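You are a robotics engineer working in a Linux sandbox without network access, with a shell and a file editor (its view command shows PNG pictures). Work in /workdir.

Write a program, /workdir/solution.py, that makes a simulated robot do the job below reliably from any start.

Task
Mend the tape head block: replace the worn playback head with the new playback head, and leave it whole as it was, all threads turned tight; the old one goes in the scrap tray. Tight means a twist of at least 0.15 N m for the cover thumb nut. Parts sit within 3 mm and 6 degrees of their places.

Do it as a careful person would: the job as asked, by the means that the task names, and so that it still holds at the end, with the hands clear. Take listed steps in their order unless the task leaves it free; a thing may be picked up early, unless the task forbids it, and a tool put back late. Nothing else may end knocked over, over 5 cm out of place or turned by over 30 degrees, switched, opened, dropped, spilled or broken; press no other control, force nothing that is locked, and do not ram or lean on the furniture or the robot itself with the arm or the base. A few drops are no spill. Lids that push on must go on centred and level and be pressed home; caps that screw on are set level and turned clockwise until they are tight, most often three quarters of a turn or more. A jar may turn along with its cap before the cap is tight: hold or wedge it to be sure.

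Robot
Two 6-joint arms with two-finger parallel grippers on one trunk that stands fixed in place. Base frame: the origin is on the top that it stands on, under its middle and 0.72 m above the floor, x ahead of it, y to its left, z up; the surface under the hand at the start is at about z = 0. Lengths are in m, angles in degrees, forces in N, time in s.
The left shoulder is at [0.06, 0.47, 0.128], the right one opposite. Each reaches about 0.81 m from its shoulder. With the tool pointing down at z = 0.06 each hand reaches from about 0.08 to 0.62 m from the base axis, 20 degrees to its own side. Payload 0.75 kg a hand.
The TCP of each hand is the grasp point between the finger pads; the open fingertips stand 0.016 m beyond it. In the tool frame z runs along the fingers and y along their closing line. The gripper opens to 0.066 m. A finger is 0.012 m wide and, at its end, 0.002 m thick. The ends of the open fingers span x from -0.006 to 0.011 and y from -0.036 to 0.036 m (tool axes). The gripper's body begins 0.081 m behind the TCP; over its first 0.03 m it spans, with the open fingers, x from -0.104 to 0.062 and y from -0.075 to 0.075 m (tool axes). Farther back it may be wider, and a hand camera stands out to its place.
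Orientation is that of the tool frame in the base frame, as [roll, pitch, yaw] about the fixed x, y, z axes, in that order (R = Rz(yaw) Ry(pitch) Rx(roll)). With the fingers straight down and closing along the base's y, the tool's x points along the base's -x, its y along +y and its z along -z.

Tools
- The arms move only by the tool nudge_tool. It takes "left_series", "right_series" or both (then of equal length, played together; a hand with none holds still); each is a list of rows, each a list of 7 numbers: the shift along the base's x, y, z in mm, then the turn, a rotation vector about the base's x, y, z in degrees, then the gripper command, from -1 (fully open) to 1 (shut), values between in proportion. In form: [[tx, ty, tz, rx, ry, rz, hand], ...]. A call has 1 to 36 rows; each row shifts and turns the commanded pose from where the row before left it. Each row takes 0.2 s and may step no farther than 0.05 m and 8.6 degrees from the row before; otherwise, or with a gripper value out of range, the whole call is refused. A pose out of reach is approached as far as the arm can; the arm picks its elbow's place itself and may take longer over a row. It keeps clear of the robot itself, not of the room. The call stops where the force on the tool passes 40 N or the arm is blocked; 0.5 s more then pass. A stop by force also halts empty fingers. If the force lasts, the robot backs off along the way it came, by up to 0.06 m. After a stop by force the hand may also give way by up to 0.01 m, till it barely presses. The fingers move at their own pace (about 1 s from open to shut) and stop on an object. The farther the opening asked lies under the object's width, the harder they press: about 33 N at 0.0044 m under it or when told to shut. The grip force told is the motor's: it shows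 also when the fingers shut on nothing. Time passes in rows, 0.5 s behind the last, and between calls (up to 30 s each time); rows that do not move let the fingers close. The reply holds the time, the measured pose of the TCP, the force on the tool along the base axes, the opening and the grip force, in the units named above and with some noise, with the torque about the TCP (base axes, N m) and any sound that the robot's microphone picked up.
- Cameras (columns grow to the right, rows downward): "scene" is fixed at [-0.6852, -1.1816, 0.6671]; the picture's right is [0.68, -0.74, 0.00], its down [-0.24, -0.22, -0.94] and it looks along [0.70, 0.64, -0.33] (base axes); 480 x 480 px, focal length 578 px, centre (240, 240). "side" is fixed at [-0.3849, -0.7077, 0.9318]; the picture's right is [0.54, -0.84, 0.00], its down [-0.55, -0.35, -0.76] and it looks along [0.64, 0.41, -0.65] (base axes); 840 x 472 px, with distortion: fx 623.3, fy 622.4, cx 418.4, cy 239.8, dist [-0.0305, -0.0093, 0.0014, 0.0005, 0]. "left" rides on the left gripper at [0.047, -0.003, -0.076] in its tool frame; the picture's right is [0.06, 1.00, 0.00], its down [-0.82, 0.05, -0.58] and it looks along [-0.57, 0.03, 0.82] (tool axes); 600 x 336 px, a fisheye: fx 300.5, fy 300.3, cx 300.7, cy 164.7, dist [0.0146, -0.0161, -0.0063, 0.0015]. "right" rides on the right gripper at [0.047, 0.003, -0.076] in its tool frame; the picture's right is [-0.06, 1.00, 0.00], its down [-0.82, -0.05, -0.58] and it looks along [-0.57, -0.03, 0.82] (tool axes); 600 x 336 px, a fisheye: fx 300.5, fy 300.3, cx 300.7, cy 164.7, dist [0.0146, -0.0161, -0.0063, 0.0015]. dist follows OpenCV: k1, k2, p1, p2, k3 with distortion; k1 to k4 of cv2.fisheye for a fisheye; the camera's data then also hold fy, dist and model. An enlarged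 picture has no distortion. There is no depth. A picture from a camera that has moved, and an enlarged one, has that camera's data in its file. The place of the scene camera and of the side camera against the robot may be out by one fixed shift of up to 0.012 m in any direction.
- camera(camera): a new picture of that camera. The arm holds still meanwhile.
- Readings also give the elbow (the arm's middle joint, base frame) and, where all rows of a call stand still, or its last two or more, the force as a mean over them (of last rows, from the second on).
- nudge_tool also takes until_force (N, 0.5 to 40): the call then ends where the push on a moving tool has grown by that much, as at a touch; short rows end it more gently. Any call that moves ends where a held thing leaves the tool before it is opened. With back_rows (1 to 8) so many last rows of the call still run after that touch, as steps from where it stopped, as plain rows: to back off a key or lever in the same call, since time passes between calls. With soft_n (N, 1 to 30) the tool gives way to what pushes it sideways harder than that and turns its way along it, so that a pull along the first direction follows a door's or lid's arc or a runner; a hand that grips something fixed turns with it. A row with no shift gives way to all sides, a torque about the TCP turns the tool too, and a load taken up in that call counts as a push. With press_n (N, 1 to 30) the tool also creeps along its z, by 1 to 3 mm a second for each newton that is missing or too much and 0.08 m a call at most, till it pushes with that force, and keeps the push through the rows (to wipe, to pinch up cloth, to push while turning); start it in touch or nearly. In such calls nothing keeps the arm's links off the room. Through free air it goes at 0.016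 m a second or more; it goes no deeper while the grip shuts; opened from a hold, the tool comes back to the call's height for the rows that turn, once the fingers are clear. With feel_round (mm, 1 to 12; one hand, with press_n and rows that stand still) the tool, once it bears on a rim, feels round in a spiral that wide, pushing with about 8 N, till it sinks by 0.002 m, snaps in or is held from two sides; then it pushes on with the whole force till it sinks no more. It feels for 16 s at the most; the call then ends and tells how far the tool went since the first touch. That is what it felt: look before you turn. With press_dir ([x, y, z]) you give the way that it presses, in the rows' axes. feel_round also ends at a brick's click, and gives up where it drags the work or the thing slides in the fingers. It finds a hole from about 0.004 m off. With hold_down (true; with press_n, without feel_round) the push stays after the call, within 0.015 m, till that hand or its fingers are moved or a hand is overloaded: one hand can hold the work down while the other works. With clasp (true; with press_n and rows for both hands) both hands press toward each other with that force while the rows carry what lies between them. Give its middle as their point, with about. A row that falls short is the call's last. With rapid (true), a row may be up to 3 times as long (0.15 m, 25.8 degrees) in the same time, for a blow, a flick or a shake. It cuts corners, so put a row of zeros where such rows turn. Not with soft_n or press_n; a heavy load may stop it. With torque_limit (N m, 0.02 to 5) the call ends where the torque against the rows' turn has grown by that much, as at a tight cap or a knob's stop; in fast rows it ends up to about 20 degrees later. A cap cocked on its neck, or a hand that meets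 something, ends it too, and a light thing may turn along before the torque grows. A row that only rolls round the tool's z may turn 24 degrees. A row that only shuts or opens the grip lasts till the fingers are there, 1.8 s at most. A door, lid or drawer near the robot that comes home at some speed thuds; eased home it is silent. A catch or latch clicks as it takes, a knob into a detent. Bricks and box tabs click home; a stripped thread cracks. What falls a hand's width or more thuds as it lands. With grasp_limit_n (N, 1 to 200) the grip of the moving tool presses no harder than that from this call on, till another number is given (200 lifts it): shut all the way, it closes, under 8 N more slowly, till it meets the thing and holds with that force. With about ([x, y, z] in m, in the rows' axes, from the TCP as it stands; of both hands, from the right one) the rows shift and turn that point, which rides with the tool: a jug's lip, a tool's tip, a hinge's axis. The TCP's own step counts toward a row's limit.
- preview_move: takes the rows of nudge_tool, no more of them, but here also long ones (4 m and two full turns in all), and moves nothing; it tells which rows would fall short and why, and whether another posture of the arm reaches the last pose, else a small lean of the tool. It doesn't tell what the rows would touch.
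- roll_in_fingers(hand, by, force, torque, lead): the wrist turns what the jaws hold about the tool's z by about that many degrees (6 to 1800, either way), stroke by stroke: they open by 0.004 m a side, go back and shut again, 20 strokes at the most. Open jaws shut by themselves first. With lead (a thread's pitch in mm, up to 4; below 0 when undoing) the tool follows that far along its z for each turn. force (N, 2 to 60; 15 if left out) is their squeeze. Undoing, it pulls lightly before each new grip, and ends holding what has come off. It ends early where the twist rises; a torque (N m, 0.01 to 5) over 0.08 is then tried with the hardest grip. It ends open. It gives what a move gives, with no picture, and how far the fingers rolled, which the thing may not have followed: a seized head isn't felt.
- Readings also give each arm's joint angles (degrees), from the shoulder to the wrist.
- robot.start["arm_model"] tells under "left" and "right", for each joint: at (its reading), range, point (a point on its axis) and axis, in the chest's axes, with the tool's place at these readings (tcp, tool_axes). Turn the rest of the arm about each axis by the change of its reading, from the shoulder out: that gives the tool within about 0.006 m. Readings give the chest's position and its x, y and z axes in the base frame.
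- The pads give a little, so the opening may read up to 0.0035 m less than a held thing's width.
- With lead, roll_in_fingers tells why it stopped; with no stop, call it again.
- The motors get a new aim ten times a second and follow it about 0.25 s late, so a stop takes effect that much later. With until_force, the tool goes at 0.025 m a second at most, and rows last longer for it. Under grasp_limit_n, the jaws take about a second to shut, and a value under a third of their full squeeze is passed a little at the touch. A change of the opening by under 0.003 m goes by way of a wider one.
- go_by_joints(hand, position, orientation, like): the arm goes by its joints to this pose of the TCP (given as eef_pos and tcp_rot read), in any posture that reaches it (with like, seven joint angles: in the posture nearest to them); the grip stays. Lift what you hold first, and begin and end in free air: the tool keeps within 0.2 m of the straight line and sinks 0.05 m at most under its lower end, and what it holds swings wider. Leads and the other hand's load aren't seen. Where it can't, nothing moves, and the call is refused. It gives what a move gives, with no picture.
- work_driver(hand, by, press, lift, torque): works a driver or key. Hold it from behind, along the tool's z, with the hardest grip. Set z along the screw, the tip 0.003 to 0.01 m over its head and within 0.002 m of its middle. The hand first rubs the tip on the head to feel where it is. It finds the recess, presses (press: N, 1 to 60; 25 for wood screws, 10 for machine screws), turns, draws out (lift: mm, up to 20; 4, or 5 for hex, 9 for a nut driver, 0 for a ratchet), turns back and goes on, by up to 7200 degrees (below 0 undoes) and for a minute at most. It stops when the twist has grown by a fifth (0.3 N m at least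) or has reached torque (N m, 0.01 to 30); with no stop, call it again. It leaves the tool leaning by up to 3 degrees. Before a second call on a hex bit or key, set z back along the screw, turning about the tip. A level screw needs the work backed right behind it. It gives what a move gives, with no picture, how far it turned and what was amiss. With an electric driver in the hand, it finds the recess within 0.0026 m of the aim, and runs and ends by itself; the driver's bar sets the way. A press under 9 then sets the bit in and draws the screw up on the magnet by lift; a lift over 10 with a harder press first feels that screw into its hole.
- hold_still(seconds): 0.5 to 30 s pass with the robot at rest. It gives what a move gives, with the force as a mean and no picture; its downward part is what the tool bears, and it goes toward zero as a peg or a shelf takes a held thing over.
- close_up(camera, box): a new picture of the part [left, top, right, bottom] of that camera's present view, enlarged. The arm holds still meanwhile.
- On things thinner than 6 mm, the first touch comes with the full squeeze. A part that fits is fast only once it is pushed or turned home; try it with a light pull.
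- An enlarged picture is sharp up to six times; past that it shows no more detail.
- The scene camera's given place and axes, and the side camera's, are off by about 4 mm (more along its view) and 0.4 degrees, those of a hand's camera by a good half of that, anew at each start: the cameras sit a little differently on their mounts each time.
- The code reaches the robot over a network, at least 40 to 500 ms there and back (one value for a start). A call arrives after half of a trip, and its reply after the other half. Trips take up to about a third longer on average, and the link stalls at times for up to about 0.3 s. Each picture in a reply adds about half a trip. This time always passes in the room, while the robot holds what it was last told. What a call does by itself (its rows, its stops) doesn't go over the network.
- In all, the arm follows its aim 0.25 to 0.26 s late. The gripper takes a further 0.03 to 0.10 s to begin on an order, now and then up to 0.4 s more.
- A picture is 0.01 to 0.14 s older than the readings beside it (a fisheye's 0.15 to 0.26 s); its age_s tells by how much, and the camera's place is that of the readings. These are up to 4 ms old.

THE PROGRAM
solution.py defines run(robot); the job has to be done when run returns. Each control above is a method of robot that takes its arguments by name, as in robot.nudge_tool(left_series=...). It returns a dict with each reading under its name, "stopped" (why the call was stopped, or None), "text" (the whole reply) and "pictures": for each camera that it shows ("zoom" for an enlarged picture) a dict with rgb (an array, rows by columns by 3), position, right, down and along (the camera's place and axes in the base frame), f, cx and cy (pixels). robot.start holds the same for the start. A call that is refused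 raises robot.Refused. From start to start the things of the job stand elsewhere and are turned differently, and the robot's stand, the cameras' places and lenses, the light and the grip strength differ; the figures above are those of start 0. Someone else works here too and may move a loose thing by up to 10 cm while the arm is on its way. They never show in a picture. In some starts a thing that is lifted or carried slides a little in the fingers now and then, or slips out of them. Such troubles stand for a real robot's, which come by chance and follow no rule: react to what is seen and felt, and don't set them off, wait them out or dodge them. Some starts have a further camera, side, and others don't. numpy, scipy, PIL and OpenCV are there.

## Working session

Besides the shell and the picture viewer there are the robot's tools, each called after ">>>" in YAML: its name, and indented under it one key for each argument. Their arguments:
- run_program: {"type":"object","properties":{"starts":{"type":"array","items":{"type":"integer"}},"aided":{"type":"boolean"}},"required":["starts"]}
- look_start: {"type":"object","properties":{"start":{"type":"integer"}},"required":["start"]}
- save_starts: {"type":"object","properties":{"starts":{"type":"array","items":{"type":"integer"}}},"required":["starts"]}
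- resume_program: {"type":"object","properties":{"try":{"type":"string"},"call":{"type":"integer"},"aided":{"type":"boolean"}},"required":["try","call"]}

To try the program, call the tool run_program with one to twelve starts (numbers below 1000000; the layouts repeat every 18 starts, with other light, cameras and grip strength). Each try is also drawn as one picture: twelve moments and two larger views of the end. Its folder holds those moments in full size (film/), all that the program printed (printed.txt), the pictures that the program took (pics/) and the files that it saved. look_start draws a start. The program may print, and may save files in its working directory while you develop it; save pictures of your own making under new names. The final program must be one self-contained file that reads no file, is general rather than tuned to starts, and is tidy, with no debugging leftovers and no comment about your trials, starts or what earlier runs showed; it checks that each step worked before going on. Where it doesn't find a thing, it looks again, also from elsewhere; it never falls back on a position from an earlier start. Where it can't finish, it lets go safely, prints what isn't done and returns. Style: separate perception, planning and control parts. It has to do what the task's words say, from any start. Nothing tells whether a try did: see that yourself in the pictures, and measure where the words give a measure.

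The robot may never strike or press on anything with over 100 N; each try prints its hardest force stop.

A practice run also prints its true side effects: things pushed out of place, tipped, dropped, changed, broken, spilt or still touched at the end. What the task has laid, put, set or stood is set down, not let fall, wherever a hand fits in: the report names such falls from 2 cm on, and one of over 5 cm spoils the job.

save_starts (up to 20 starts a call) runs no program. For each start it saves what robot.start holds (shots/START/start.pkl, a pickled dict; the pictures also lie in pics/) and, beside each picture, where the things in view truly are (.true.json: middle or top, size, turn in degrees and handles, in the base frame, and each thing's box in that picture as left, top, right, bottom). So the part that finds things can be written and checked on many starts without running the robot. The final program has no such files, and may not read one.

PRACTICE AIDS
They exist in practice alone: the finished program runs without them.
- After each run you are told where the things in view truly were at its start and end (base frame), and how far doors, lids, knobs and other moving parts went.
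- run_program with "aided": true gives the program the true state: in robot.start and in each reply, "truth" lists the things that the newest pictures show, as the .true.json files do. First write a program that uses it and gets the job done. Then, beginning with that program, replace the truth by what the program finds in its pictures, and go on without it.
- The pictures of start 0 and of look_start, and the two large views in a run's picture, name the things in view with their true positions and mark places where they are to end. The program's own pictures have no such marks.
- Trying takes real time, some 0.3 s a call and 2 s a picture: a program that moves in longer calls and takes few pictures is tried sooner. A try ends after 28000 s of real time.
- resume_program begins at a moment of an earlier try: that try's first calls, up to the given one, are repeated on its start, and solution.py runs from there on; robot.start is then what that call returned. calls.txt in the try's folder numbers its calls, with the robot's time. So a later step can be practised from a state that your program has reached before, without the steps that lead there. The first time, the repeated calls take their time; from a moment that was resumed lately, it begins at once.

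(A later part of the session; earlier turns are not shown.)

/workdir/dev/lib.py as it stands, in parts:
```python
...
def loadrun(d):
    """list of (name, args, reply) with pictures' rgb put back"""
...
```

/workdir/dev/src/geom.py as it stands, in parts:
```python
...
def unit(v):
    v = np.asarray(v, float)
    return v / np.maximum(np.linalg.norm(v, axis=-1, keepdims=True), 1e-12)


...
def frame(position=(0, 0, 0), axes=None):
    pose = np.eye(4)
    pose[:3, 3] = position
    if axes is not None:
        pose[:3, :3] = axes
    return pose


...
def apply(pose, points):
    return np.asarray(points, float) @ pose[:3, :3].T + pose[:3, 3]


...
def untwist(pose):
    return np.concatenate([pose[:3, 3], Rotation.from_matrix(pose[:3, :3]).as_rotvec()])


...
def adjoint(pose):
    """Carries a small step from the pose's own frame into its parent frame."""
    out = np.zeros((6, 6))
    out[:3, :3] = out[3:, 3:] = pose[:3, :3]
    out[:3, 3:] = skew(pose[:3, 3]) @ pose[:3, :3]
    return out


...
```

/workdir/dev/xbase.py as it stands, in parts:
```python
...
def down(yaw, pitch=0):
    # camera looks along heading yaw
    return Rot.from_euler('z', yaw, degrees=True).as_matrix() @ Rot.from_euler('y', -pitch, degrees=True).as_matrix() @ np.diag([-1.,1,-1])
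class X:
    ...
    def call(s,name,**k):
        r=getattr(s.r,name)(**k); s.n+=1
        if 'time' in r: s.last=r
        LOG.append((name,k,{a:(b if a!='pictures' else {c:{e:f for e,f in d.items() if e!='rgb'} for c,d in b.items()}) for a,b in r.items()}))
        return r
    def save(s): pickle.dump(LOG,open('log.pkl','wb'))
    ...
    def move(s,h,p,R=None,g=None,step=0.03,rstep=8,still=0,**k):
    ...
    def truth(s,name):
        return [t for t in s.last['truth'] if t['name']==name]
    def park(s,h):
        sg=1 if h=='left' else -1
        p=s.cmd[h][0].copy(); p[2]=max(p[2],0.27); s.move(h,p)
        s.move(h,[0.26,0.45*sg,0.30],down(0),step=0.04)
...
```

View /workdir/dev/m.png

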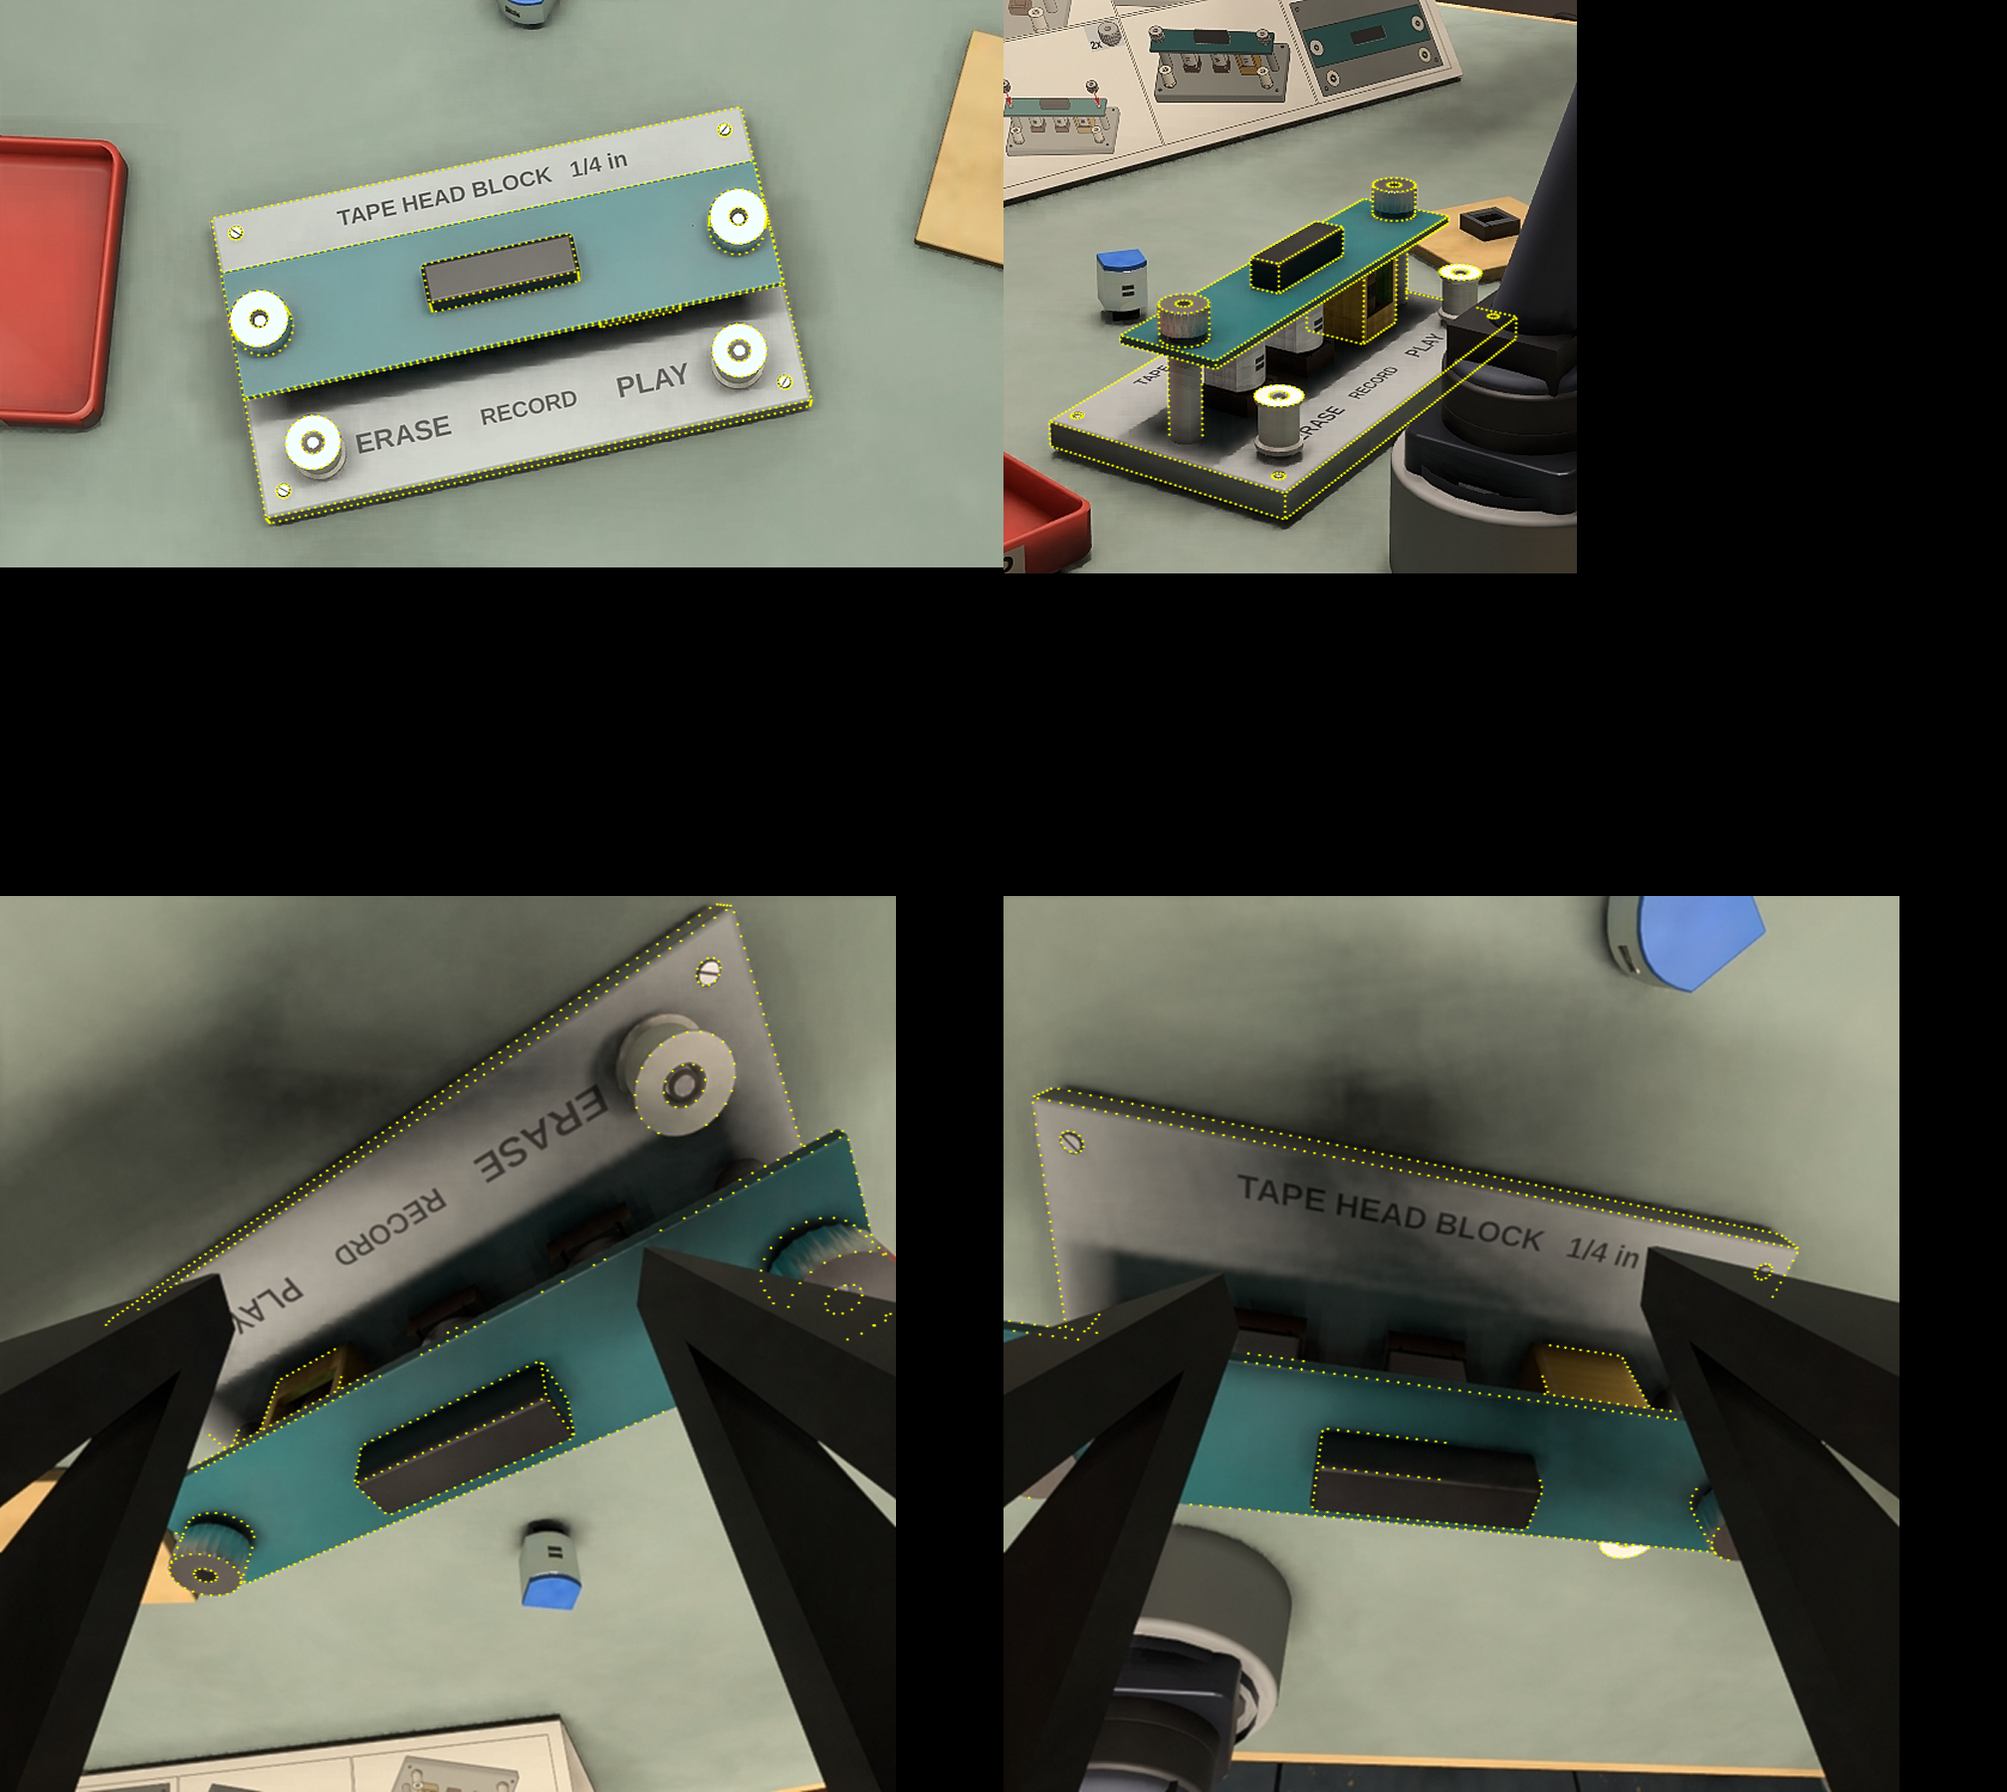

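```bash
cd /workdir/dev; cat > src/kin.py <<'EOF'
class Chain:
    """The kinematics of one arm, from the robot's own description of it."""
    JOINTS = [0, 1, 3, 4, 5, 6]

    def __init__(self, model, chest):
        self.rest, self.limits, points, axes = (np.array(model[key], float)[self.JOINTS]
                                                for key in ('at', 'range', 'point', 'axis'))
        self.points, self.axes = points + chest, unit(axes)
        tool_axes = Rotation.from_matrix(np.array(model['tool_axes']).T).as_matrix()
        self.tool = frame(np.array(model['tcp']) + chest, tool_axes)
        self.shoulder = self.points[1]

    def forward(self, angles):
        """The tool's pose, and a point on each joint's axis and its direction."""
        carried, points, axes = np.eye(4), [], []
        for point, axis, turn in zip(self.points, self.axes, angles - self.rest):
            points.append(apply(carried, point))
            axes.append(carried[:3, :3] @ axis)
            spin = rot(axis * turn)
            carried = carried @ frame(point - spin @ point, spin)
        return carried @ self.tool, np.array(points), np.array(axes)

    def jacobian(self, angles):
        """The tool's step, in its own frame, for a radian of each joint."""
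        tool, points, axes = self.forward(angles)
        axes_of_tool = tool[:3, :3]
        return np.hstack([np.cross(axes, tool[:3, 3] - points) @ axes_of_tool, axes @ axes_of_tool]).T
EOF
echo "geom shape view fit kin" > parts.txt
cat > t3.py <<'EOF'
from lib import *
data=pickle.load(open('errdata.pkl','rb'))
for run,s in (('005_start8',8),('005_start4',4)):
    st=pickle.load(open(f'../shots/{s}/start.pkl','rb'))
    ch=Chain(st['arm_model']['right'],np.array(st['chest position']))
    log=loadrun('../runs/'+run)
    reads=[]; last=None
    for n,a,r in log:
        if 'time' in r: last=r
        if n=='close_up' and a['camera']=='right': reads.append(last)
    D=[d for d in data if d[0][0]==run and d[0][2]['camera']=='right']
    rows=[];ys=[];Q=[];FR=[]
    for (m,pose,vp),r in zip(D,reads):
        q=np.array(r['right_joint angles'])[Chain.JOINTS]
        Tr=frame(r['right_eef_pos'],Rotation.from_euler('xyz',r['right_tcp_rot'],degrees=True).as_matrix())
        fk=ch.forward(q)[0]
        M=inv(Tr)@vp
        Tt=m[1]@inv(pose)@inv(M)
        e=untwist(inv(Tr)@Tt); J=ch.jacobian(q)
        dq=np.degrees(np.linalg.solve(J,e))
        print(q, 'fk',untwist(inv(Tr)@fk)[:3]*1000,'M',M[:3,3]*1000,'dp',(Tt[:3,3]-Tr[:3,3])*1000,'dq',dq)
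        tool,pts,axs=ch.forward(q)
        lever=[np.cross(tool[:3,3]-0.09*tool[:3,2]-pts[k],-UP)@axs[k] for k in range(6)]
        A=np.hstack([J,np.eye(6),adjoint(inv(Tr)@m[1])[:,[0,1,5]],J[:,[1,2]]*np.array(lever)[[1,2]]])
        rows.append(A); ys.append(e); Q.append(J)
    W=np.array([1000/.3]*3+[57.3/.1]*3)
    pr=np.concatenate([np.radians([2]*6),[.002]*3,np.radians([.3]*3),[.0004,.0004,.005],[0.1,0.1]])
    A=np.vstack([a*W[:,None] for a in rows]); y=np.concatenate([e*W for e in ys])
    x=np.linalg.solve(A.T@A+np.diag(1/pr**2),A.T@y)
    print(np.degrees(x[:6]),x[6:9]*1000,np.degrees(x[9:12]),x[12:14]*1000,np.degrees(x[14:]))
    for a,e,J in zip(rows,ys,Q):
        res=e-a@x; print(res*[1e3,1e3,1e3,57.3,57.3,57.3], np.degrees(np.linalg.solve(J,res)))
EOF
python3 t3.py
```

```text
[ 82.9  28.5  56.6  -0.7  96.3 155.5] fk [-0.04 -0.22 -0.49] M [ 48.09   2.91 -77.17] dp [ 6.78  0.2  -3.57] dq [ 0.27  0.98 -0.9  -2.61  0.78  0.66]
[ 81.2  23.2  80.5  -0.7  79.2 154.2] fk [-0.25  0.19 -0.04] M [ 47.6    2.61 -77.23] dp [ 8.08 -0.63 -3.77] dq [ 0.01  0.91 -0.66 -2.38  0.64  0.54]
[ 89.6  17.9  76.1  -0.7  88.7 118.2] fk [ 0.33 -0.62 -0.33] M [ 47.54   3.31 -77.27] dp [ 6.61  0.9  -3.56] dq [ 0.09  0.77 -0.43 -2.1   0.38  0.47]
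[ 85.6  16.1  90.2  -0.7  75.6 114. ] fk [ 0.36  0.29 -0.31] M [ 47.51   3.42 -76.9 ] dp [ 6.15  0.73 -3.61] dq [ 0.24  0.96 -0.68 -2.31  0.57  0.74]
[91.   2.2 95.9 -0.6 82.8 74.7] fk [-0.27 -0.02  0.3 ] M [ 47.11   3.62 -76.61] dp [ 5.54  1.28 -3.3 ] dq [ 0.13  0.98 -0.56 -1.85  0.62  0.61]
[ 85.4   5.4 102.5  -0.5  71.5  68.8] fk [ 0.22  0.31 -0.52] M [ 46.77   3.55 -76.96] dp [ 4.18  0.16 -3.58] dq [ 0.45  0.89 -0.44 -2.14  0.52  0.96]
[ 82.   -8.5 107.4   0.1  81.5  20.2] fk [0.29 0.28 0.07] M [ 46.81   3.25 -76.88] dp [ 3.68 -0.98 -2.96] dq [ 0.54  0.87 -0.34 -1.95  0.81  1.06]
[ 79.9  -0.3 109.4   0.1  70.3  18.1] fk [0.07 0.3  0.01] M [ 46.32   3.54 -76.57] dp [ 3.05 -2.07 -3.1 ] dq [ 0.55  0.69 -0.21 -2.03  0.76  1.1 ]
[ 67.7  -5.7 105.7   0.7  81.8 -39.5] fk [ 0.13  0.07 -0.29] M [ 46.32   3.04 -77.05] dp [ 3.16 -4.31 -2.46] dq [ 0.64  0.47 -0.02 -2.36  0.94  1.16]
[ 71.6   1.5 107.6   0.7  70.8 -35.8] fk [0.09 0.57 0.18] M [ 46.04   2.77 -76.69] dp [ 3.06 -4.54 -2.56] dq [ 0.51  0.49 -0.1  -2.27  1.1   1.01]
[ 62.    6.3  89.4   0.8  85.6 -89.8] fk [-0.21  0.48 -0.27] M [ 46.29   2.33 -77.  ] dp [ 5.54 -4.87 -2.63] dq [ 0.06  0.89 -0.66 -2.19  1.51  0.38]
[ 67.6   9.   97.6   0.8  74.1 -84.4] fk [ 0.24 -0.04 -0.17] M [ 46.57   2.3  -76.53] dp [ 4.14 -5.93 -2.55] dq [ 0.35  0.21  0.2  -2.52  0.82  0.99]
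[  65.9   21.2   68.3    0.4   91.9 -130.9] fk [-0.04  0.22 -0.3 ] M [ 47.22   1.87 -77.37] dp [ 5.69 -4.95 -3.02] dq [ 0.22  0.3   0.12 -2.58  0.61  0.71]
[  69.8   19.2   86.2    0.4   77.5 -127.2] fk [-0.2   0.03 -0.07] M [ 46.95   1.75 -76.86] dp [ 6.49 -5.28 -2.9 ] dq [ 0.08  0.45 -0.08 -2.51  0.85  0.67]
[  73.9   30.9   53.    -0.3   97.7 -167.5] fk [-0.52 -0.08 -0.05] M [ 47.28   2.05 -76.63] dp [ 6.88 -2.38 -2.93] dq [ 0.23  0.7  -0.59 -2.69  0.81  0.67]
[  75.    24.4   78.7   -0.3   80.1 -166.7] fk [-0.28 -0.34  0.33] M [ 47.3    1.97 -76.65] dp [ 7.72 -3.16 -3.04] dq [ 0.13  0.62 -0.35 -2.7   0.71  0.73]
[ 0.29  1.05 -0.09 -2.27  0.5   1.25] [ 0.73  2.92 -1.33] [-0.24  0.16  0.03] [-0.41  0.25] [ 0.48 -1.01  0.33]
[ 0.38 -0.35  0.27 -0.13 -0.13 -0.07] [ 0.12  0.1  -0.11 -0.17  0.08  0.03]
[ 0.06  0.65  0.56  0.1  -0.03  0.01] [-0.1   0.14 -0.1   0.07  0.04 -0.11]
[-0.51 -0.26  0.35  0.01  0.2  -0.13] [-0.12 -0.15  0.29  0.17 -0.22 -0.25]
[ 0.02  0.11  0.42 -0.   -0.08 -0.01] [ 0.03  0.06 -0.   -0.07 -0.03  0.04]
[-0.55 -0.14  0.33 -0.    0.22  0.03] [-0.21  0.05  0.    0.21  0.   -0.2 ]
[ 0.19 -0.13  0.55  0.01 -0.12  0.05] [ 0.08 -0.02  0.14 -0.13 -0.15  0.17]
[ 0.09  0.44  0.28 -0.03  0.05  0.06] [ 0.05  0.04  0.01  0.04 -0.02  0.11]
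[ 0.25 -0.07  0.17  0.03 -0.07  0.13] [ 0.03 -0.07  0.12 -0.05 -0.1   0.18]
[-0.16  0.67 -0.19  0.2   0.01 -0.01] [ 0.21 -0.14  0.11 -0.16 -0.09  0.22]
[ 0.07 -0.03 -0.45  0.06  0.07  0.  ] [ 0.04 -0.02 -0.06 -0.09  0.1   0.07]
[ 0.46 -0.93 -0.56 -0.34 -0.26 -0.19] [-0.2   0.4  -0.61  0.25  0.56 -0.4 ]
[-0.1   0.19 -0.65  0.18  0.07  0.07] [ 0.06 -0.18  0.11 -0.1  -0.11  0.16]
[-0.59  0.13 -0.33  0.09  0.1  -0.01] [ 0.05 -0.21  0.26 -0.01 -0.19  0.04]
[ 0.27  0.03 -0.26  0.03 -0.07  0.03] [-0.06  0.03 -0.09  0.07  0.08 -0.05]
[-0.04 -0.36 -0.38 -0.13  0.04 -0.  ] [ 0.09  0.01 -0.09 -0.13  0.06  0.07]
[ 0.19  0.1  -0.14 -0.12  0.01  0.03] [ 0.03  0.04 -0.08 -0.12  0.06  0.08]
[ 68.9  32.5  49.9  -0.7  99.2 155.7] fk [ 0.26  0.09 -0.21] M [ 46.76   2.16 -77.11] dp [ 2.35 -4.18  3.28] dq [-1.09  0.63 -1.7   1.71  2.42 -0.36]
[ 67.3  26.3  75.4  -0.7  81.6 154.3] fk [ 0.22 -0.16 -0.22] M [ 46.41   2.15 -77.03] dp [ 2.14 -3.79  3.05] dq [-1.26  0.33 -1.09  1.99  2.15 -0.64]
[ 76.   21.2  71.3  -1.   90.6 118.3] fk [-0.03 -0.1   0.08] M [ 47.19   1.88 -77.29] dp [ 1.24 -6.24  3.93] dq [-1.11 -0.46 -0.02  1.74  1.55 -0.52]
[ 71.6  18.8  86.8  -1.   76.9 113.7] fk [0.04 0.04 0.11] M [ 47.07   2.2  -77.02] dp [ 0.86 -5.33  3.3 ] dq [-1.16 -0.19 -0.34  1.86  1.84 -0.55]
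[76.9  4.9 92.8 -0.8 83.5 74. ] fk [-0.18 -0.51  0.29] M [ 47.69   2.19 -76.79] dp [ 1.82 -7.31  3.6 ] dq [-1.61 -0.38 -0.21  2.07  2.05 -0.94]
[71.6  7.7 99.2 -0.8 72.6 68.4] fk [ 0.39 -0.06  0.11] M [ 47.42   2.58 -76.33] dp [ 0.72 -7.33  3.09] dq [-1.36 -0.49  0.02  1.88  1.87 -0.74]
[ 68.1  -5.8 104.7  -0.2  81.9  20.2] fk [-0.1  -0.25 -0.33] M [ 47.92   2.98 -76.94] dp [ 1.62 -7.71  3.2 ] dq [-1.99 -0.31 -0.27  1.98  2.11 -1.33]
[ 65.9   2.2 106.5  -0.1  70.8  17.9] fk [ 0.72  0.21 -0.18] M [ 47.84   2.82 -76.61] dp [ 1.62 -7.77  2.83] dq [-1.76 -0.39 -0.1   1.92  1.99 -1.17]
[ 54.3  -3.4 103.1   0.7  82.1 -38.7] fk [ 0.3  -0.21 -0.31] M [ 47.32   3.43 -77.2 ] dp [ 2.51 -6.59  2.99] dq [-2.08  0.21 -0.78  1.77  2.18 -1.43]
[ 57.9   3.4 104.9   0.7  71.3 -35.3] fk [ 0.44 -0.05 -0.12] M [ 47.44   3.46 -76.95] dp [ 2.95 -6.78  2.73] dq [-1.88  0.03 -0.59  1.75  2.09 -1.29]
[ 48.7   8.5  86.8   0.9  85.8 -89.5] fk [0.05 0.1  0.01] M [ 47.14   3.16 -76.8 ] dp [ 4.21 -4.67  3.04] dq [-1.76  0.98 -1.86  1.72  2.66 -1.2 ]
[ 54.2  11.1  95.    0.9  74.4 -84.2] fk [-0.25  0.07 -0.  ] M [ 47.06   3.76 -76.63] dp [ 4.38 -5.19  2.52] dq [-1.84  0.48 -1.15  1.88  2.13 -1.23]
[  52.4   24.1   64.2    0.4   93.4 -130.6] fk [ 0.37  0.26 -0.65] M [ 46.77   3.24 -77.3 ] dp [ 4.27 -3.91  2.66] dq [-1.46  1.12 -2.25  1.8   2.64 -0.8 ]
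[  56.2   22.    82.2    0.4   79.3 -127.1] fk [-0.34  0.17  0.35] M [ 46.39   3.53 -76.73] dp [ 4.49 -3.67  2.62] dq [-1.59  0.76 -1.65  1.93  2.36 -1.  ]
[  60.1   35.1   45.6    0.   101.  -167.6] fk [-0.13  0.19 -0.17] M [ 46.2    2.54 -77.19] dp [ 4.15 -4.26  2.73] dq [-1.36  1.13 -2.48  1.87  2.69 -0.59]
[  61.3   27.4   73.6    0.    82.4 -166.7] fk [ 0.24  0.15 -0.09] M [ 46.34   2.53 -76.97] dp [ 3.49 -3.34  3.03] dq [-1.35  0.56 -1.46  1.88  2.19 -0.64]
[-1.52  0.24  0.05  1.87  1.59 -0.37] [ 2.03 -1.67 -2.46] [-0.07  0.06 -0.01] [-0.44  0.27] [ 0.5  -0.28 -1.13]
[ 0.36 -0.12 -0.29 -0.09 -0.07  0.12] [ 0.08  0.12 -0.26 -0.12  0.17  0.18]
[ 0.18  0.22 -0.02  0.17  0.03  0.  ] [-0.08  0.08 -0.14  0.16  0.09 -0.11]
[-0.26 -0.51 -0.79 -0.31  0.   -0.04] [ 0.07 -0.33  0.34 -0.14 -0.28  0.02]
[ 0.24  0.15 -0.34 -0.06 -0.01 -0.03] [ 0.04 -0.   -0.06 -0.04  0.01  0.02]
[-0.89 -0.12 -0.55  0.03  0.15  0.05] [-0.2   0.06 -0.18  0.14  0.19 -0.17]
[ 0.25  0.02 -0.35  0.02 -0.08 -0.02] [ 0.08 -0.04 -0.02 -0.08  0.04  0.08]
[-0.08 -0.38 -0.07 -0.03  0.04  0.03] [-0.09  0.01 -0.02  0.04  0.05 -0.07]
[ 0.2   0.28 -0.    0.03 -0.02 -0.03] [ 0.07 -0.02  0.03 -0.04 -0.01  0.06]
[ 0.37  0.09  0.25  0.03  0.08 -0.02] [ 0.02 -0.03  0.08 -0.07 -0.    0.01]
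[-0.11  0.51  0.18  0.12  0.05 -0.1 ] [ 0.15 -0.04  0.09 -0.14 -0.07  0.09]
[ 0.01 -0.38  0.1  -0.26  0.07 -0.1 ] [ 0.03  0.25 -0.31 -0.07  0.32 -0.06]
[-0.18  0.07  0.49  0.06 -0.08 -0.04] [-0.01 -0.03  0.13  0.08 -0.17 -0.07]
[-0.09 -0.24  0.47 -0.03 -0.08  0.02] [ 0.01  0.09 -0.04  0.04  0.04  0.03]
[-0.03 -0.13  0.45  0.1  -0.16 -0.05] [-0.07  0.05  0.02  0.19 -0.05 -0.15]
[0.07 0.44 0.35 0.09 0.   0.13] [-0.08 -0.05  0.16  0.09 -0.13  0.06]
[-0.01  0.07  0.06  0.13  0.06  0.07] [-0.05 -0.07  0.12  0.11 -0.15  0.  ]
```

```bash
cd /workdir/dev; cat >> src/kin.py <<'EOF'

    def solve(self, pose, near):
        """Joint angles for a pose, starting from angles near them; None if they do not settle."""
        angles = np.array(near, float)
        for _ in range(25):
            error = untwist(inv(self.forward(angles)[0]) @ pose)
            if np.abs(error).max() < 2e-6:
                return angles
            jacobian = self.jacobian(angles)
            step = np.degrees(np.linalg.solve(jacobian.T @ jacobian + 1e-6 * np.eye(6), jacobian.T @ error))
            angles += step * min(1.0, 25 / np.abs(step).max())
        return None
EOF
cat > t4.py <<'EOF'
from lib import *
def tool(r,h): return frame(r[h+'_eef_pos'],Rotation.from_euler('xyz',r[h+'_tcp_rot'],degrees=True).as_matrix())
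def series(run,s,h='right'):
    st=pickle.load(open(f'../shots/{s}/start.pkl','rb'))
    ch=Chain(st['arm_model'][h],np.array(st['chest position']))
    cmd=tool(st,h); out=[]
    for n,a,r in loadrun('../runs/'+run):
        if n=='nudge_tool' and h+'_series' in a:
            for row in a[h+'_series']:
                cmd=frame(cmd[:3,3]+np.array(row[:3])*MM, rot(row[3:6])@cmd[:3,:3])
            if r['stopped']: cmd=tool(r,h)
            q0=np.array(r[h+'_joint angles'])[Chain.JOINTS]
            T=tool(r,h); q=ch.solve(T,q0); qc=ch.solve(cmd,q0)
            tau=ch.jacobian(q).T@np.concatenate([T[:3,:3].T@r[h+'_contact_force'],T[:3,:3].T@r[h+'_wrist_torque']])
            out.append((q,qc,tau))
    return out
if __name__=='__main__':
  for run,s in (('005_start8',8),('005_start4',4)):
    o=series(run,s); p=o[0][0]
    for q,qc,tau in o:
        print('dq',np.round(q-p).astype(int),'\tlag',qc-q,'\ttau',tau); p=q
  o=series('003_start4',4)
  for q,qc,tau in o[:52:1]: print(q-o[0][0],qc-o[0][0],tau)
EOF
python3 t4.py
```

```text
dq [0 0 0 0 0 0] 	lag [-0.01 -0.01 -0.01 -0.    0.02 -0.01] 	tau [-0.24 -0.22 -0.19 -0.13  0.07 -0.02]
dq [-31 -24  22   0   1 -31] 	lag [-0.58 -0.44  0.51 -0.11 -0.15 -0.51] 	tau [-0.05 -0.04 -1.72 -0.08 -1.11  0.04]
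dq [ 70  36 -17   0 -18  -6] 	lag [ 0.4   0.33 -0.26 -0.6  -0.38  0.14] 	tau [0.07 0.81 2.72 0.05 1.43 0.04]
dq [  7  20 -28  -1   9 156] 	lag [-0.27 -0.62  0.77  0.75 -1.56  0.21] 	tau [-0.72  1.23  3.19 -0.33  2.21 -0.04]
dq [ -2  -5  24   0 -17  -1] 	lag [-0.7  -2.42  0.76  0.78 -1.3  -0.57] 	tau [-0.21 -0.04 -2.52 -0.15 -1.79  0.01]
dq [  8  -5  -4   0   9 -36] 	lag [-0.08 -2.05  0.01  0.82 -0.67 -0.55] 	tau [-0.6   1.88  1.39 -0.26 -0.04  0.02]
dq [ -4  -2  14   0 -13  -4] 	lag [-0.91 -1.63  0.5   0.75 -0.95 -1.12] 	tau [ 0.2   0.14 -2.33  0.14 -1.63  0.03]
dq [  5 -14   6   0   7 -39] 	lag [-0.49 -1.01  0.04  0.66  0.11 -0.97] 	tau [-0.56 -0.04 -2.1  -0.3  -1.59  0.02]
dq [ -6   3   7   0 -11  -6] 	lag [-0.66  0.81 -0.34  0.57  0.07 -0.93] 	tau [ 0.51 -0.87 -0.57  0.28  0.18  0.01]
dq [ -3 -14   5   1  10 -49] 	lag [-0.3  -0.77  0.3  -0.14  0.09 -0.37] 	tau [ 0.24 -0.16 -2.36  0.19 -1.64  0.01]
dq [ -2   8   2   0 -11  -2] 	lag [-0.49  1.05 -0.18 -0.1  -0.2  -0.55] 	tau [ 0.28 -0.73 -0.75  0.17  0.05  0.  ]
dq [-12  -5  -4   1  12 -58] 	lag [ 0.07 -1.22 -0.55 -0.69 -0.08  0.47] 	tau [ 0.3   1.18  1.1   0.18 -0.18 -0.01]
dq [  4   7   2   0 -11   4] 	lag [ 0.32  0.43  0.19 -0.65 -0.45  0.84] 	tau [ 0.03 -0.99 -1.15  0.   -0.11 -0.03]
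dq [-10   5 -18   0  15 -54] 	lag [ 0.49 -0.35  0.42 -0.91 -1.37  0.39] 	tau [0.09 0.63 2.48 0.08 1.28 0.03]
dq [  6   3   8   0 -11   5] 	lag [ 0.68 -0.04  0.93 -0.91 -1.6   0.95] 	tau [-0.49 -1.44 -1.59 -0.27 -0.24 -0.03]
dq [ -2  12 -29   0  18 -46] 	lag [ 0.07 -0.71  0.85 -0.46 -1.6   0.08] 	tau [-0.47  0.64  2.05 -0.15  1.29  0.03]
dq [  4  -2  18   0 -14   4] 	lag [ 0.16 -2.19  0.8  -0.42 -1.55  0.31] 	tau [ 0.03  0.05 -2.57  0.08 -1.78  0.02]
dq [  4  12 -33  -1  20 -40] 	lag [-0.07 -1.06  1.19  0.34 -1.84 -0.51] 	tau [0.2  1.43 3.45 0.19 2.45 0.05]
dq [  1  -7  26   0 -18   1] 	lag [-0.12 -2.58  1.01  0.36 -1.7  -0.25] 	tau [-0.32 -0.28 -2.74 -0.11 -1.9  -0.02]
dq [0 0 0 0 0 0] 	lag [-0.03  0.17 -0.74  0.07  0.44 -0.02] 	tau [-0.33  0.74  2.19 -0.2   0.91 -0.03]
dq [ -9 -24  17   0   7  -9] 	lag [ 0.   -0.79  0.36  0.12  0.62 -0.17] 	tau [ 0.05  0.08 -1.59  0.01 -1.15  0.02]
dq [ 57  37 -20   0 -17  -6] 	lag [ 0.34  0.85 -1.2  -0.2   0.46 -0.21] 	tau [0.11 0.6  2.69 0.02 1.71 0.  ]
dq [  6  22 -32  -1  12 155] 	lag [-0.16 -1.24  1.87  0.75 -2.28 -0.01] 	tau [ 0.01  1.72  3.58 -0.04  2.48  0.  ]
dq [ -2  -6  25   0 -17  -1] 	lag [-0.52 -3.12  2.07  0.68 -2.41 -0.63] 	tau [ 0.19 -0.13 -2.64  0.02 -1.94 -0.03]
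dq [  9  -5  -4   0   9 -36] 	lag [-0.56 -2.7   0.97  0.98 -1.29 -0.99] 	tau [-0.16  1.04 -0.51 -0.06 -0.96 -0.01]
dq [ -4  -2  15   0 -14  -5] 	lag [-0.87 -2.    0.57  1.02 -1.07 -1.02] 	tau [ 0.28  0.01 -2.68  0.1  -1.86 -0.02]
dq [  5 -14   6   0   7 -40] 	lag [-0.55 -1.52  0.44  0.85 -0.03 -0.73] 	tau [-0.18 -0.24 -2.73 -0.1  -1.93  0.02]
dq [ -5   3   6   0 -11  -6] 	lag [-0.84  0.73  0.13  0.9  -0.3  -0.87] 	tau [ 0.07 -1.31 -1.22  0.02 -0.04  0.02]
dq [ -3 -13   6   1   9 -48] 	lag [-0.39 -1.17  0.52  0.13 -0.14 -0.57] 	tau [ 0.14  0.13 -1.78  0.05 -1.42  0.02]
dq [ -2   8   2   0 -11  -2] 	lag [-0.32  0.62  0.13  0.2  -0.18 -0.55] 	tau [ 0.25 -0.86 -0.96  0.07 -0.04 -0.01]
dq [-12  -6  -3   1  11 -57] 	lag [ 0.1  -1.21 -0.47 -0.78 -0.08  0.04] 	tau [ 0.18  1.39  0.95  0.16 -0.34  0.01]
dq [  4   7   2   0 -11   3] 	lag [ 0.42  0.7   0.11 -0.74 -0.33  0.49] 	tau [-0.15 -0.71 -0.59 -0.12  0.15 -0.05]
dq [ -9   5 -18   0  15 -54] 	lag [ 0.43 -0.22  0.01 -0.92 -0.88  0.45] 	tau [-0.01  0.78  2.74  0.05  1.48  0.02]
dq [  5   3   8   0 -11   5] 	lag [ 0.64  0.09  0.49 -0.88 -0.99  0.82] 	tau [-0.01 -0.97 -1.03  0.03 -0.11  0.  ]
dq [ -2  13 -31   0  19 -47] 	lag [ 0.07 -0.89  0.66 -0.43 -1.58  0.  ] 	tau [0.   1.33 3.17 0.01 1.93 0.02]
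dq [  4  -2  18   0 -14   3] 	lag [ 0.24 -2.65  1.36 -0.42 -2.15  0.42] 	tau [-0.34 -0.23 -2.98 -0.18 -2.06 -0.04]
dq [  4  13 -37   0  22 -41] 	lag [ 0.04 -1.55  2.28  0.03 -2.47 -0.31] 	tau [ 0.06  1.67  3.41  0.07  2.53 -0.01]
dq [  1  -8  28   0 -19   1] 	lag [-0.15 -3.01  1.97  0.02 -2.36 -0.19] 	tau [-0.29 -0.51 -3.19 -0.09 -2.2  -0.01]
[0. 0. 0. 0. 0. 0.] [0. 0. 0. 0. 0. 0.] [-0.29 -0.94 -2.77 -0.15 -1.63  0.02]
[ 0.02 -0.07  0.23 -0.03 -0.06  0.02] [ 0. -0.  0.  0. -0.  0.] [-0.47 -1.18 -2.36 -0.19 -1.29  0.02]
[ 0.04 -0.06  0.25 -0.06 -0.    0.05] [-0.  0. -0.  0.  0.  0.] [-0.4  -0.74 -1.86 -0.17 -1.1  -0.01]
[ 0.02 -0.11  0.35 -0.06 -0.05 -0.17] [-0.12  0.11 -0.14 -0.    0.03 -0.12] [ 0.15 -0.19  0.05  0.1  -0.04 -0.01]
[-0.03 -0.1   0.38  0.03 -0.07 -0.32] [-0.24  0.21 -0.29 -0.    0.06 -0.24] [-0.23  0.13  0.35 -0.12  0.01 -0.02]
[-0.05 -0.1   0.39  0.03 -0.08 -0.44] [-0.36  0.32 -0.43 -0.    0.09 -0.36] [-0.51  0.49  1.15 -0.26  0.41 -0.02]
[-0.19 -0.1   0.29  0.03  0.01 -0.58] [-0.48  0.43 -0.57 -0.01  0.12 -0.49] [ 0.29  0.57  1.67  0.11  0.79 -0.03]
[-0.26 -0.14  0.31  0.06 -0.06 -0.65] [-0.6   0.54 -0.72 -0.01  0.16 -0.61] [ 0.08  0.8   1.97  0.03  0.84 -0.05]
[-0.5  -0.16  0.28  0.06 -0.03 -0.8 ] [-0.72  0.65 -0.86 -0.01  0.19 -0.73] [0.   0.91 2.14 0.01 1.11 0.02]
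[-0.52 -0.12  0.19  0.06  0.02 -0.72] [-0.84  0.76 -1.01 -0.01  0.22 -0.85] [0.39 0.45 1.87 0.23 1.14 0.03]
[-0.58 -0.15  0.11  0.02 -0.09 -0.88] [-0.95  0.87 -1.16 -0.01  0.25 -0.97] [0.13 0.95 2.49 0.07 1.24 0.01]
[-0.64 -0.1  -0.02  0.02 -0.01 -0.95] [-0.84  0.76 -1.01 -0.01  0.22 -0.85] [ 0.01  0.42  2.06 -0.01  1.23 -0.02]
[-0.64 -0.14 -0.01  0.05 -0.08 -0.95] [-0.72  0.65 -0.86 -0.01  0.19 -0.73] [ 0.15  0.42  1.37  0.04  0.74 -0.03]
[-0.64 -0.09 -0.11  0.05 -0.02 -0.85] [-0.6   0.54 -0.72 -0.01  0.16 -0.61] [-0.63  0.13  0.95 -0.19  0.42 -0.  ]
[-0.64 -0.09 -0.11  0.05 -0.02 -0.85] [-0.48  0.43 -0.57 -0.01  0.12 -0.49] [-0.31  0.05 -0.11 -0.1  -0.28 -0.02]
[-0.61 -0.09 -0.11  0.05 -0.01 -0.62] [-0.36  0.32 -0.43 -0.    0.09 -0.36] [-0.6  -1.16 -1.34 -0.13 -0.65 -0.01]
[-0.6  -0.1  -0.08  0.05 -0.03 -0.5 ] [-0.24  0.21 -0.29 -0.    0.06 -0.24] [-1.12 -0.81 -1.07 -0.42 -0.52  0.02]
[-0.54 -0.09 -0.08  0.03  0.06 -0.25] [-0.12  0.11 -0.14 -0.    0.03 -0.12] [-1.36 -1.55 -2.61 -0.47 -1.28  0.05]
[-0.41 -0.09  0.19  0.06  0.01 -0.21] [-0.  0. -0.  0.  0.  0.] [-1.18 -2.57 -3.08 -0.23 -1.25  0.08]
[-0.38 -0.13  0.29  0.07 -0.04 -0.08] [ 0.08  0.17 -0.22  0.    0.06  0.08] [-0.9  -0.57 -0.75 -0.16 -0.56  0.05]
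[-0.37 -0.14  0.3   0.07 -0.03  0.03] [ 0.16  0.33 -0.44  0.    0.12  0.15] [-1.29 -0.38 -0.38 -0.33 -0.28  0.09]
[-0.31 -0.17  0.32 -0.03 -0.05  0.19] [ 0.23  0.5  -0.66  0.    0.18  0.23] [-1.35  0.1   1.16 -0.31  0.46  0.09]
[-0.32 -0.14  0.26 -0.02 -0.02  0.29] [ 0.31  0.66 -0.88  0.    0.24  0.3 ] [-1.56  0.39  1.98 -0.35  0.94  0.09]
[-0.29 -0.08  0.17 -0.05  0.12  0.41] [ 0.39  0.83 -1.11  0.    0.3   0.37] [-1.93  1.01  3.68 -0.53  1.89  0.14]
[-0.24 -0.12  0.19 -0.14  0.12  0.57] [ 0.46  1.   -1.33  0.01  0.36  0.45] [-1.99  1.54  4.48 -0.5   2.14  0.12]
[-0.23  0.14 -0.29 -0.39  0.49  0.88] [ 0.54  1.16 -1.56  0.01  0.42  0.52] [-2.54  0.62  4.1  -0.61  2.3   0.12]
[-0.26  0.16 -0.35 -0.36  0.44  0.95] [ 0.61  1.33 -1.78  0.01  0.48  0.59] [-3.08  0.6   4.51 -0.71  2.52  0.22]
[-0.25  0.2  -0.45 -0.36  0.49  0.95] [ 0.54  1.16 -1.56  0.01  0.42  0.52] [-2.74  0.66  3.72 -0.72  2.    0.16]
[-0.27  0.2  -0.48 -0.36  0.53  0.93] [ 0.46  1.   -1.33  0.01  0.36  0.45] [-2.23 -0.3   1.82 -0.56  1.21  0.19]
[-0.26  0.21 -0.52 -0.36  0.55  0.93] [ 0.39  0.83 -1.11  0.    0.3   0.37] [-2.3  -0.04  1.81 -0.59  1.05  0.18]
[-0.26  0.21 -0.52 -0.36  0.55  0.93] [ 0.31  0.66 -0.88  0.    0.24  0.3 ] [-2.04 -0.71  0.11 -0.56  0.28  0.21]
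[-0.27  0.16 -0.45 -0.33  0.44  0.83] [ 0.23  0.5  -0.66  0.    0.18  0.23] [-2.13 -1.62 -1.44 -0.53 -0.41  0.2 ]
[-0.27  0.13 -0.35 -0.31  0.27  0.83] [ 0.16  0.33 -0.44  0.    0.12  0.15] [-1.99 -2.49 -3.04 -0.5  -1.2   0.21]
[-0.28  0.11 -0.18 -0.21  0.14  0.63] [ 0.08  0.17 -0.22  0.    0.06  0.08] [-1.69 -2.23 -2.99 -0.44 -1.24  0.18]
[-0.21  0.11  0.1  -0.08  0.08  0.2 ] [-0.  0. -0.  0.  0.  0.] [-1.11 -1.04 -2.25 -0.42 -1.14  0.13]
[-0.18  0.14  0.1  -0.11  0.15  0.23] [ 0.   -0.   -0.18  0.    0.19 -0.01] [-0.37 -0.17 -1.6  -0.08 -1.13  0.07]
[-0.22  0.1   0.13 -0.02  0.18  0.08] [ 0.   -0.01 -0.37  0.    0.38 -0.02] [-0.48  0.26 -0.11 -0.22 -0.4   0.08]
[-0.22  0.08  0.15 -0.02  0.19  0.09] [ 0.   -0.01 -0.56  0.    0.57 -0.02] [-0.7   0.67  0.11 -0.3  -0.51  0.05]
[-0.15  0.02  0.2  -0.04  0.28  0.05] [ 0.   -0.02 -0.74  0.    0.76 -0.03] [-0.62  0.74  0.61 -0.35 -0.08  0.03]
[-0.16  0.02  0.13 -0.    0.57  0.04] [ 0.   -0.02 -0.93  0.    0.95 -0.04] [-0.52  1.46  2.06 -0.18  0.59  0.07]
[-0.14  0.03  0.07 -0.03  0.73  0.06] [ 0.   -0.02 -1.12  0.    1.14 -0.05] [-0.81  1.9   2.5  -0.26  0.7   0.06]
[-0.09  0.02 -0.02 -0.09  1.01  0.11] [ 0.   -0.02 -1.31  0.    1.33 -0.05] [-1.04  2.05  2.86 -0.33  0.88  0.08]
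[-0.12 -0.01 -0.24 -0.09  1.27  0.07] [ 0.   -0.02 -1.5   0.    1.52 -0.06] [-1.01  1.84  2.87 -0.2   0.86  0.09]
[-0.12  0.02 -0.35 -0.09  1.35  0.06] [ 0.   -0.02 -1.31  0.    1.33 -0.05] [-0.53  1.06  1.72 -0.12  0.62  0.03]
[-0.11 -0.02 -0.34 -0.06  1.28  0.07] [ 0.   -0.02 -1.12  0.    1.14 -0.05] [-0.37  1.03  1.27 -0.08  0.46  0.04]
[-0.15 -0.01 -0.37 -0.03  1.21  0.02] [ 0.   -0.02 -0.93  0.    0.95 -0.04] [-0.92  0.37  0.19 -0.26 -0.05  0.06]
[-0.15 -0.06 -0.26 -0.07  0.92  0.03] [ 0.   -0.02 -0.74  0.    0.76 -0.03] [-1.38 -0.08 -0.49 -0.46 -0.33  0.06]
[-0.2  -0.08 -0.2  -0.02  0.69 -0.01] [ 0.   -0.01 -0.56  0.    0.57 -0.02] [-0.8  -1.37 -2.08 -0.18 -0.85  0.03]
[-0.2  -0.02 -0.24 -0.08  0.55 -0.01] [ 0.   -0.01 -0.37  0.    0.38 -0.02] [-0.85 -1.11 -1.73 -0.2  -0.78  0.01]
[-0.22 -0.03 -0.19 -0.06  0.41 -0.03] [ 0.   -0.   -0.18  0.    0.19 -0.01] [-0.99 -1.78 -2.79 -0.23 -1.25  0.06]
[-0.24 -0.1   0.04 -0.03  0.15 -0.04] [-0.  0. -0.  0.  0.  0.] [-0.75 -1.26 -2.48 -0.25 -1.24  0.02]
[ -0.2    0.78  12.79   0.01 -14.59   0.14] [ -0.     2.36  12.32  -0.09 -14.66   0.61] [-0.17 -1.36 -1.09 -0.15  0.05 -0.01]
```

```bash
cd /workdir; cat > dev/xbuild.sh <<'EOF'
#!/bin/bash
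# experiment build: library parts + xbase + stdin
cd /workdir; (for n in $(cat dev/parts.txt); do cat dev/src/$n.py; echo; echo; done; cat dev/xbase.py; cat) > solution.py
EOF
chmod +x dev/xbuild.sh; dev/xbuild.sh <<'EOF'
def run(robot):
    x=X(robot); h='right'
    pl=x.truth('head block plate')[0]; pc=np.array(pl['centre']); yaw=pl['yaw']
    x.park('left'); x.park('right')
    ch=Chain(robot.start['arm_model'][h],np.array(robot.start['chest position']))
    x.move(h,[pc[0]-0.05,pc[1],0.2],down(yaw+90))
    x.move(h,[pc[0]-0.05,pc[1],0.13],still=3)
    q0=ch.solve(frame(*x.cmd[h]),np.array(x.last[h+'_joint angles'])[Chain.JOINTS])
    sg=np.array([1,1,-1,1,1,1.])
    seq=list(np.arange(0,2.6,0.25))+[2.5]*4+list(np.arange(2.25,-2.6,-0.25))+[-2.5]*4+list(np.arange(-2.25,0.1,0.25))
    for i,a in enumerate(seq):
        T=ch.forward(q0+a*sg)[0]
        x.move(h,T[:3,3],T[:3,:3])
        if i%3==0: x.call('close_up',camera=h,box=[132,0,468,300])
    # gripper pictures against the table
    x.move(h,[0.3,-0.42,0.2],down(120)); x.move(h,[0.3,-0.42,0.10],down(120))
    for g in (-1,-0.5,0,0.3,0.6,1):
        x.move(h,x.cmd[h][0],g=g,still=2); x.call('camera',camera=h); x.call('close_up',camera=h,box=[132,0,468,336])
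    x.save()
EOF
```

```text
(no output)
```

>>> run_program:
  starts: [5]
  aided: true

```text
start 5: the program ran to its end; ended at 92 s after 92 calls; force stops 0; side effects: none; picture: runs/006_start5/film.png
truly, at the start (base frame, m): head block plate middle [0.202, -0.034, 0.037], turned -46.0 degrees; tape guide middle [0.117, -0.005, 0.032], turned -46.0 degrees; tape guide middle [0.228, -0.12, 0.032], turned -46.0 degrees; hum shield middle [0.235, -0.068, 0.037], turned -46.0 degrees; head cover middle [0.202, -0.034, 0.067], turned -46.0 degrees; erase head middle [0.168, 0.001, 0.035], turned -46.0 degrees; record head middle [0.202, -0.034, 0.035], turned -46.0 degrees; playback head middle [0.38, -0.121, 0.016], turned -77.0 degrees; cover thumb nut middle [0.141, 0.03, 0.069], turned -46.0 degrees; cover thumb nut middle [0.263, -0.097, 0.069], turned -46.0 degrees; worn playback head middle [0.235, -0.068, 0.035], turned -46.0 degrees; scrap top [0.256, 0.179, 0.004], turned -105.0 degrees; scrap tray middle [0.256, 0.179, 0.011], turned -105.0 degrees; spare head board middle [0.343, -0.279, 0.009], turned -64.0 degrees
truly, at the end (base frame, m): head block plate middle [0.202, -0.034, 0.037], turned -46.0 degrees; tape guide middle [0.117, -0.005, 0.032], turned -46.0 degrees; tape guide middle [0.228, -0.12, 0.032], turned -46.0 degrees; hum shield middle [0.235, -0.068, 0.037], turned -46.0 degrees; head cover middle [0.202, -0.034, 0.067], turned -46.0 degrees; erase head middle [0.168, 0.001, 0.035], turned -46.0 degrees; record head middle [0.202, -0.034, 0.035], turned -46.0 degrees; playback head middle [0.38, -0.121, 0.016], turned -77.0 degrees; cover thumb nut middle [0.141, 0.03, 0.069], turned -46.0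 degrees; cover thumb nut middle [0.263, -0.097, 0.069], turned -46.0 degrees; worn playback head middle [0.235, -0.068, 0.035], turned -46.0 degrees; scrap top [0.256, 0.179, 0.004], turned -105.0 degrees; spare head board middle [0.343, -0.279, 0.009], turned -64.0 degrees; head block leaflet middle [0.541, -0.497, 0.133], turned -91.0 degrees; second block board middle [0.34, -0.61, -0.18], turned -90.0 degrees; scrap tray middle [0.256, 0.179, 0.011], turned -105.0 degrees
```

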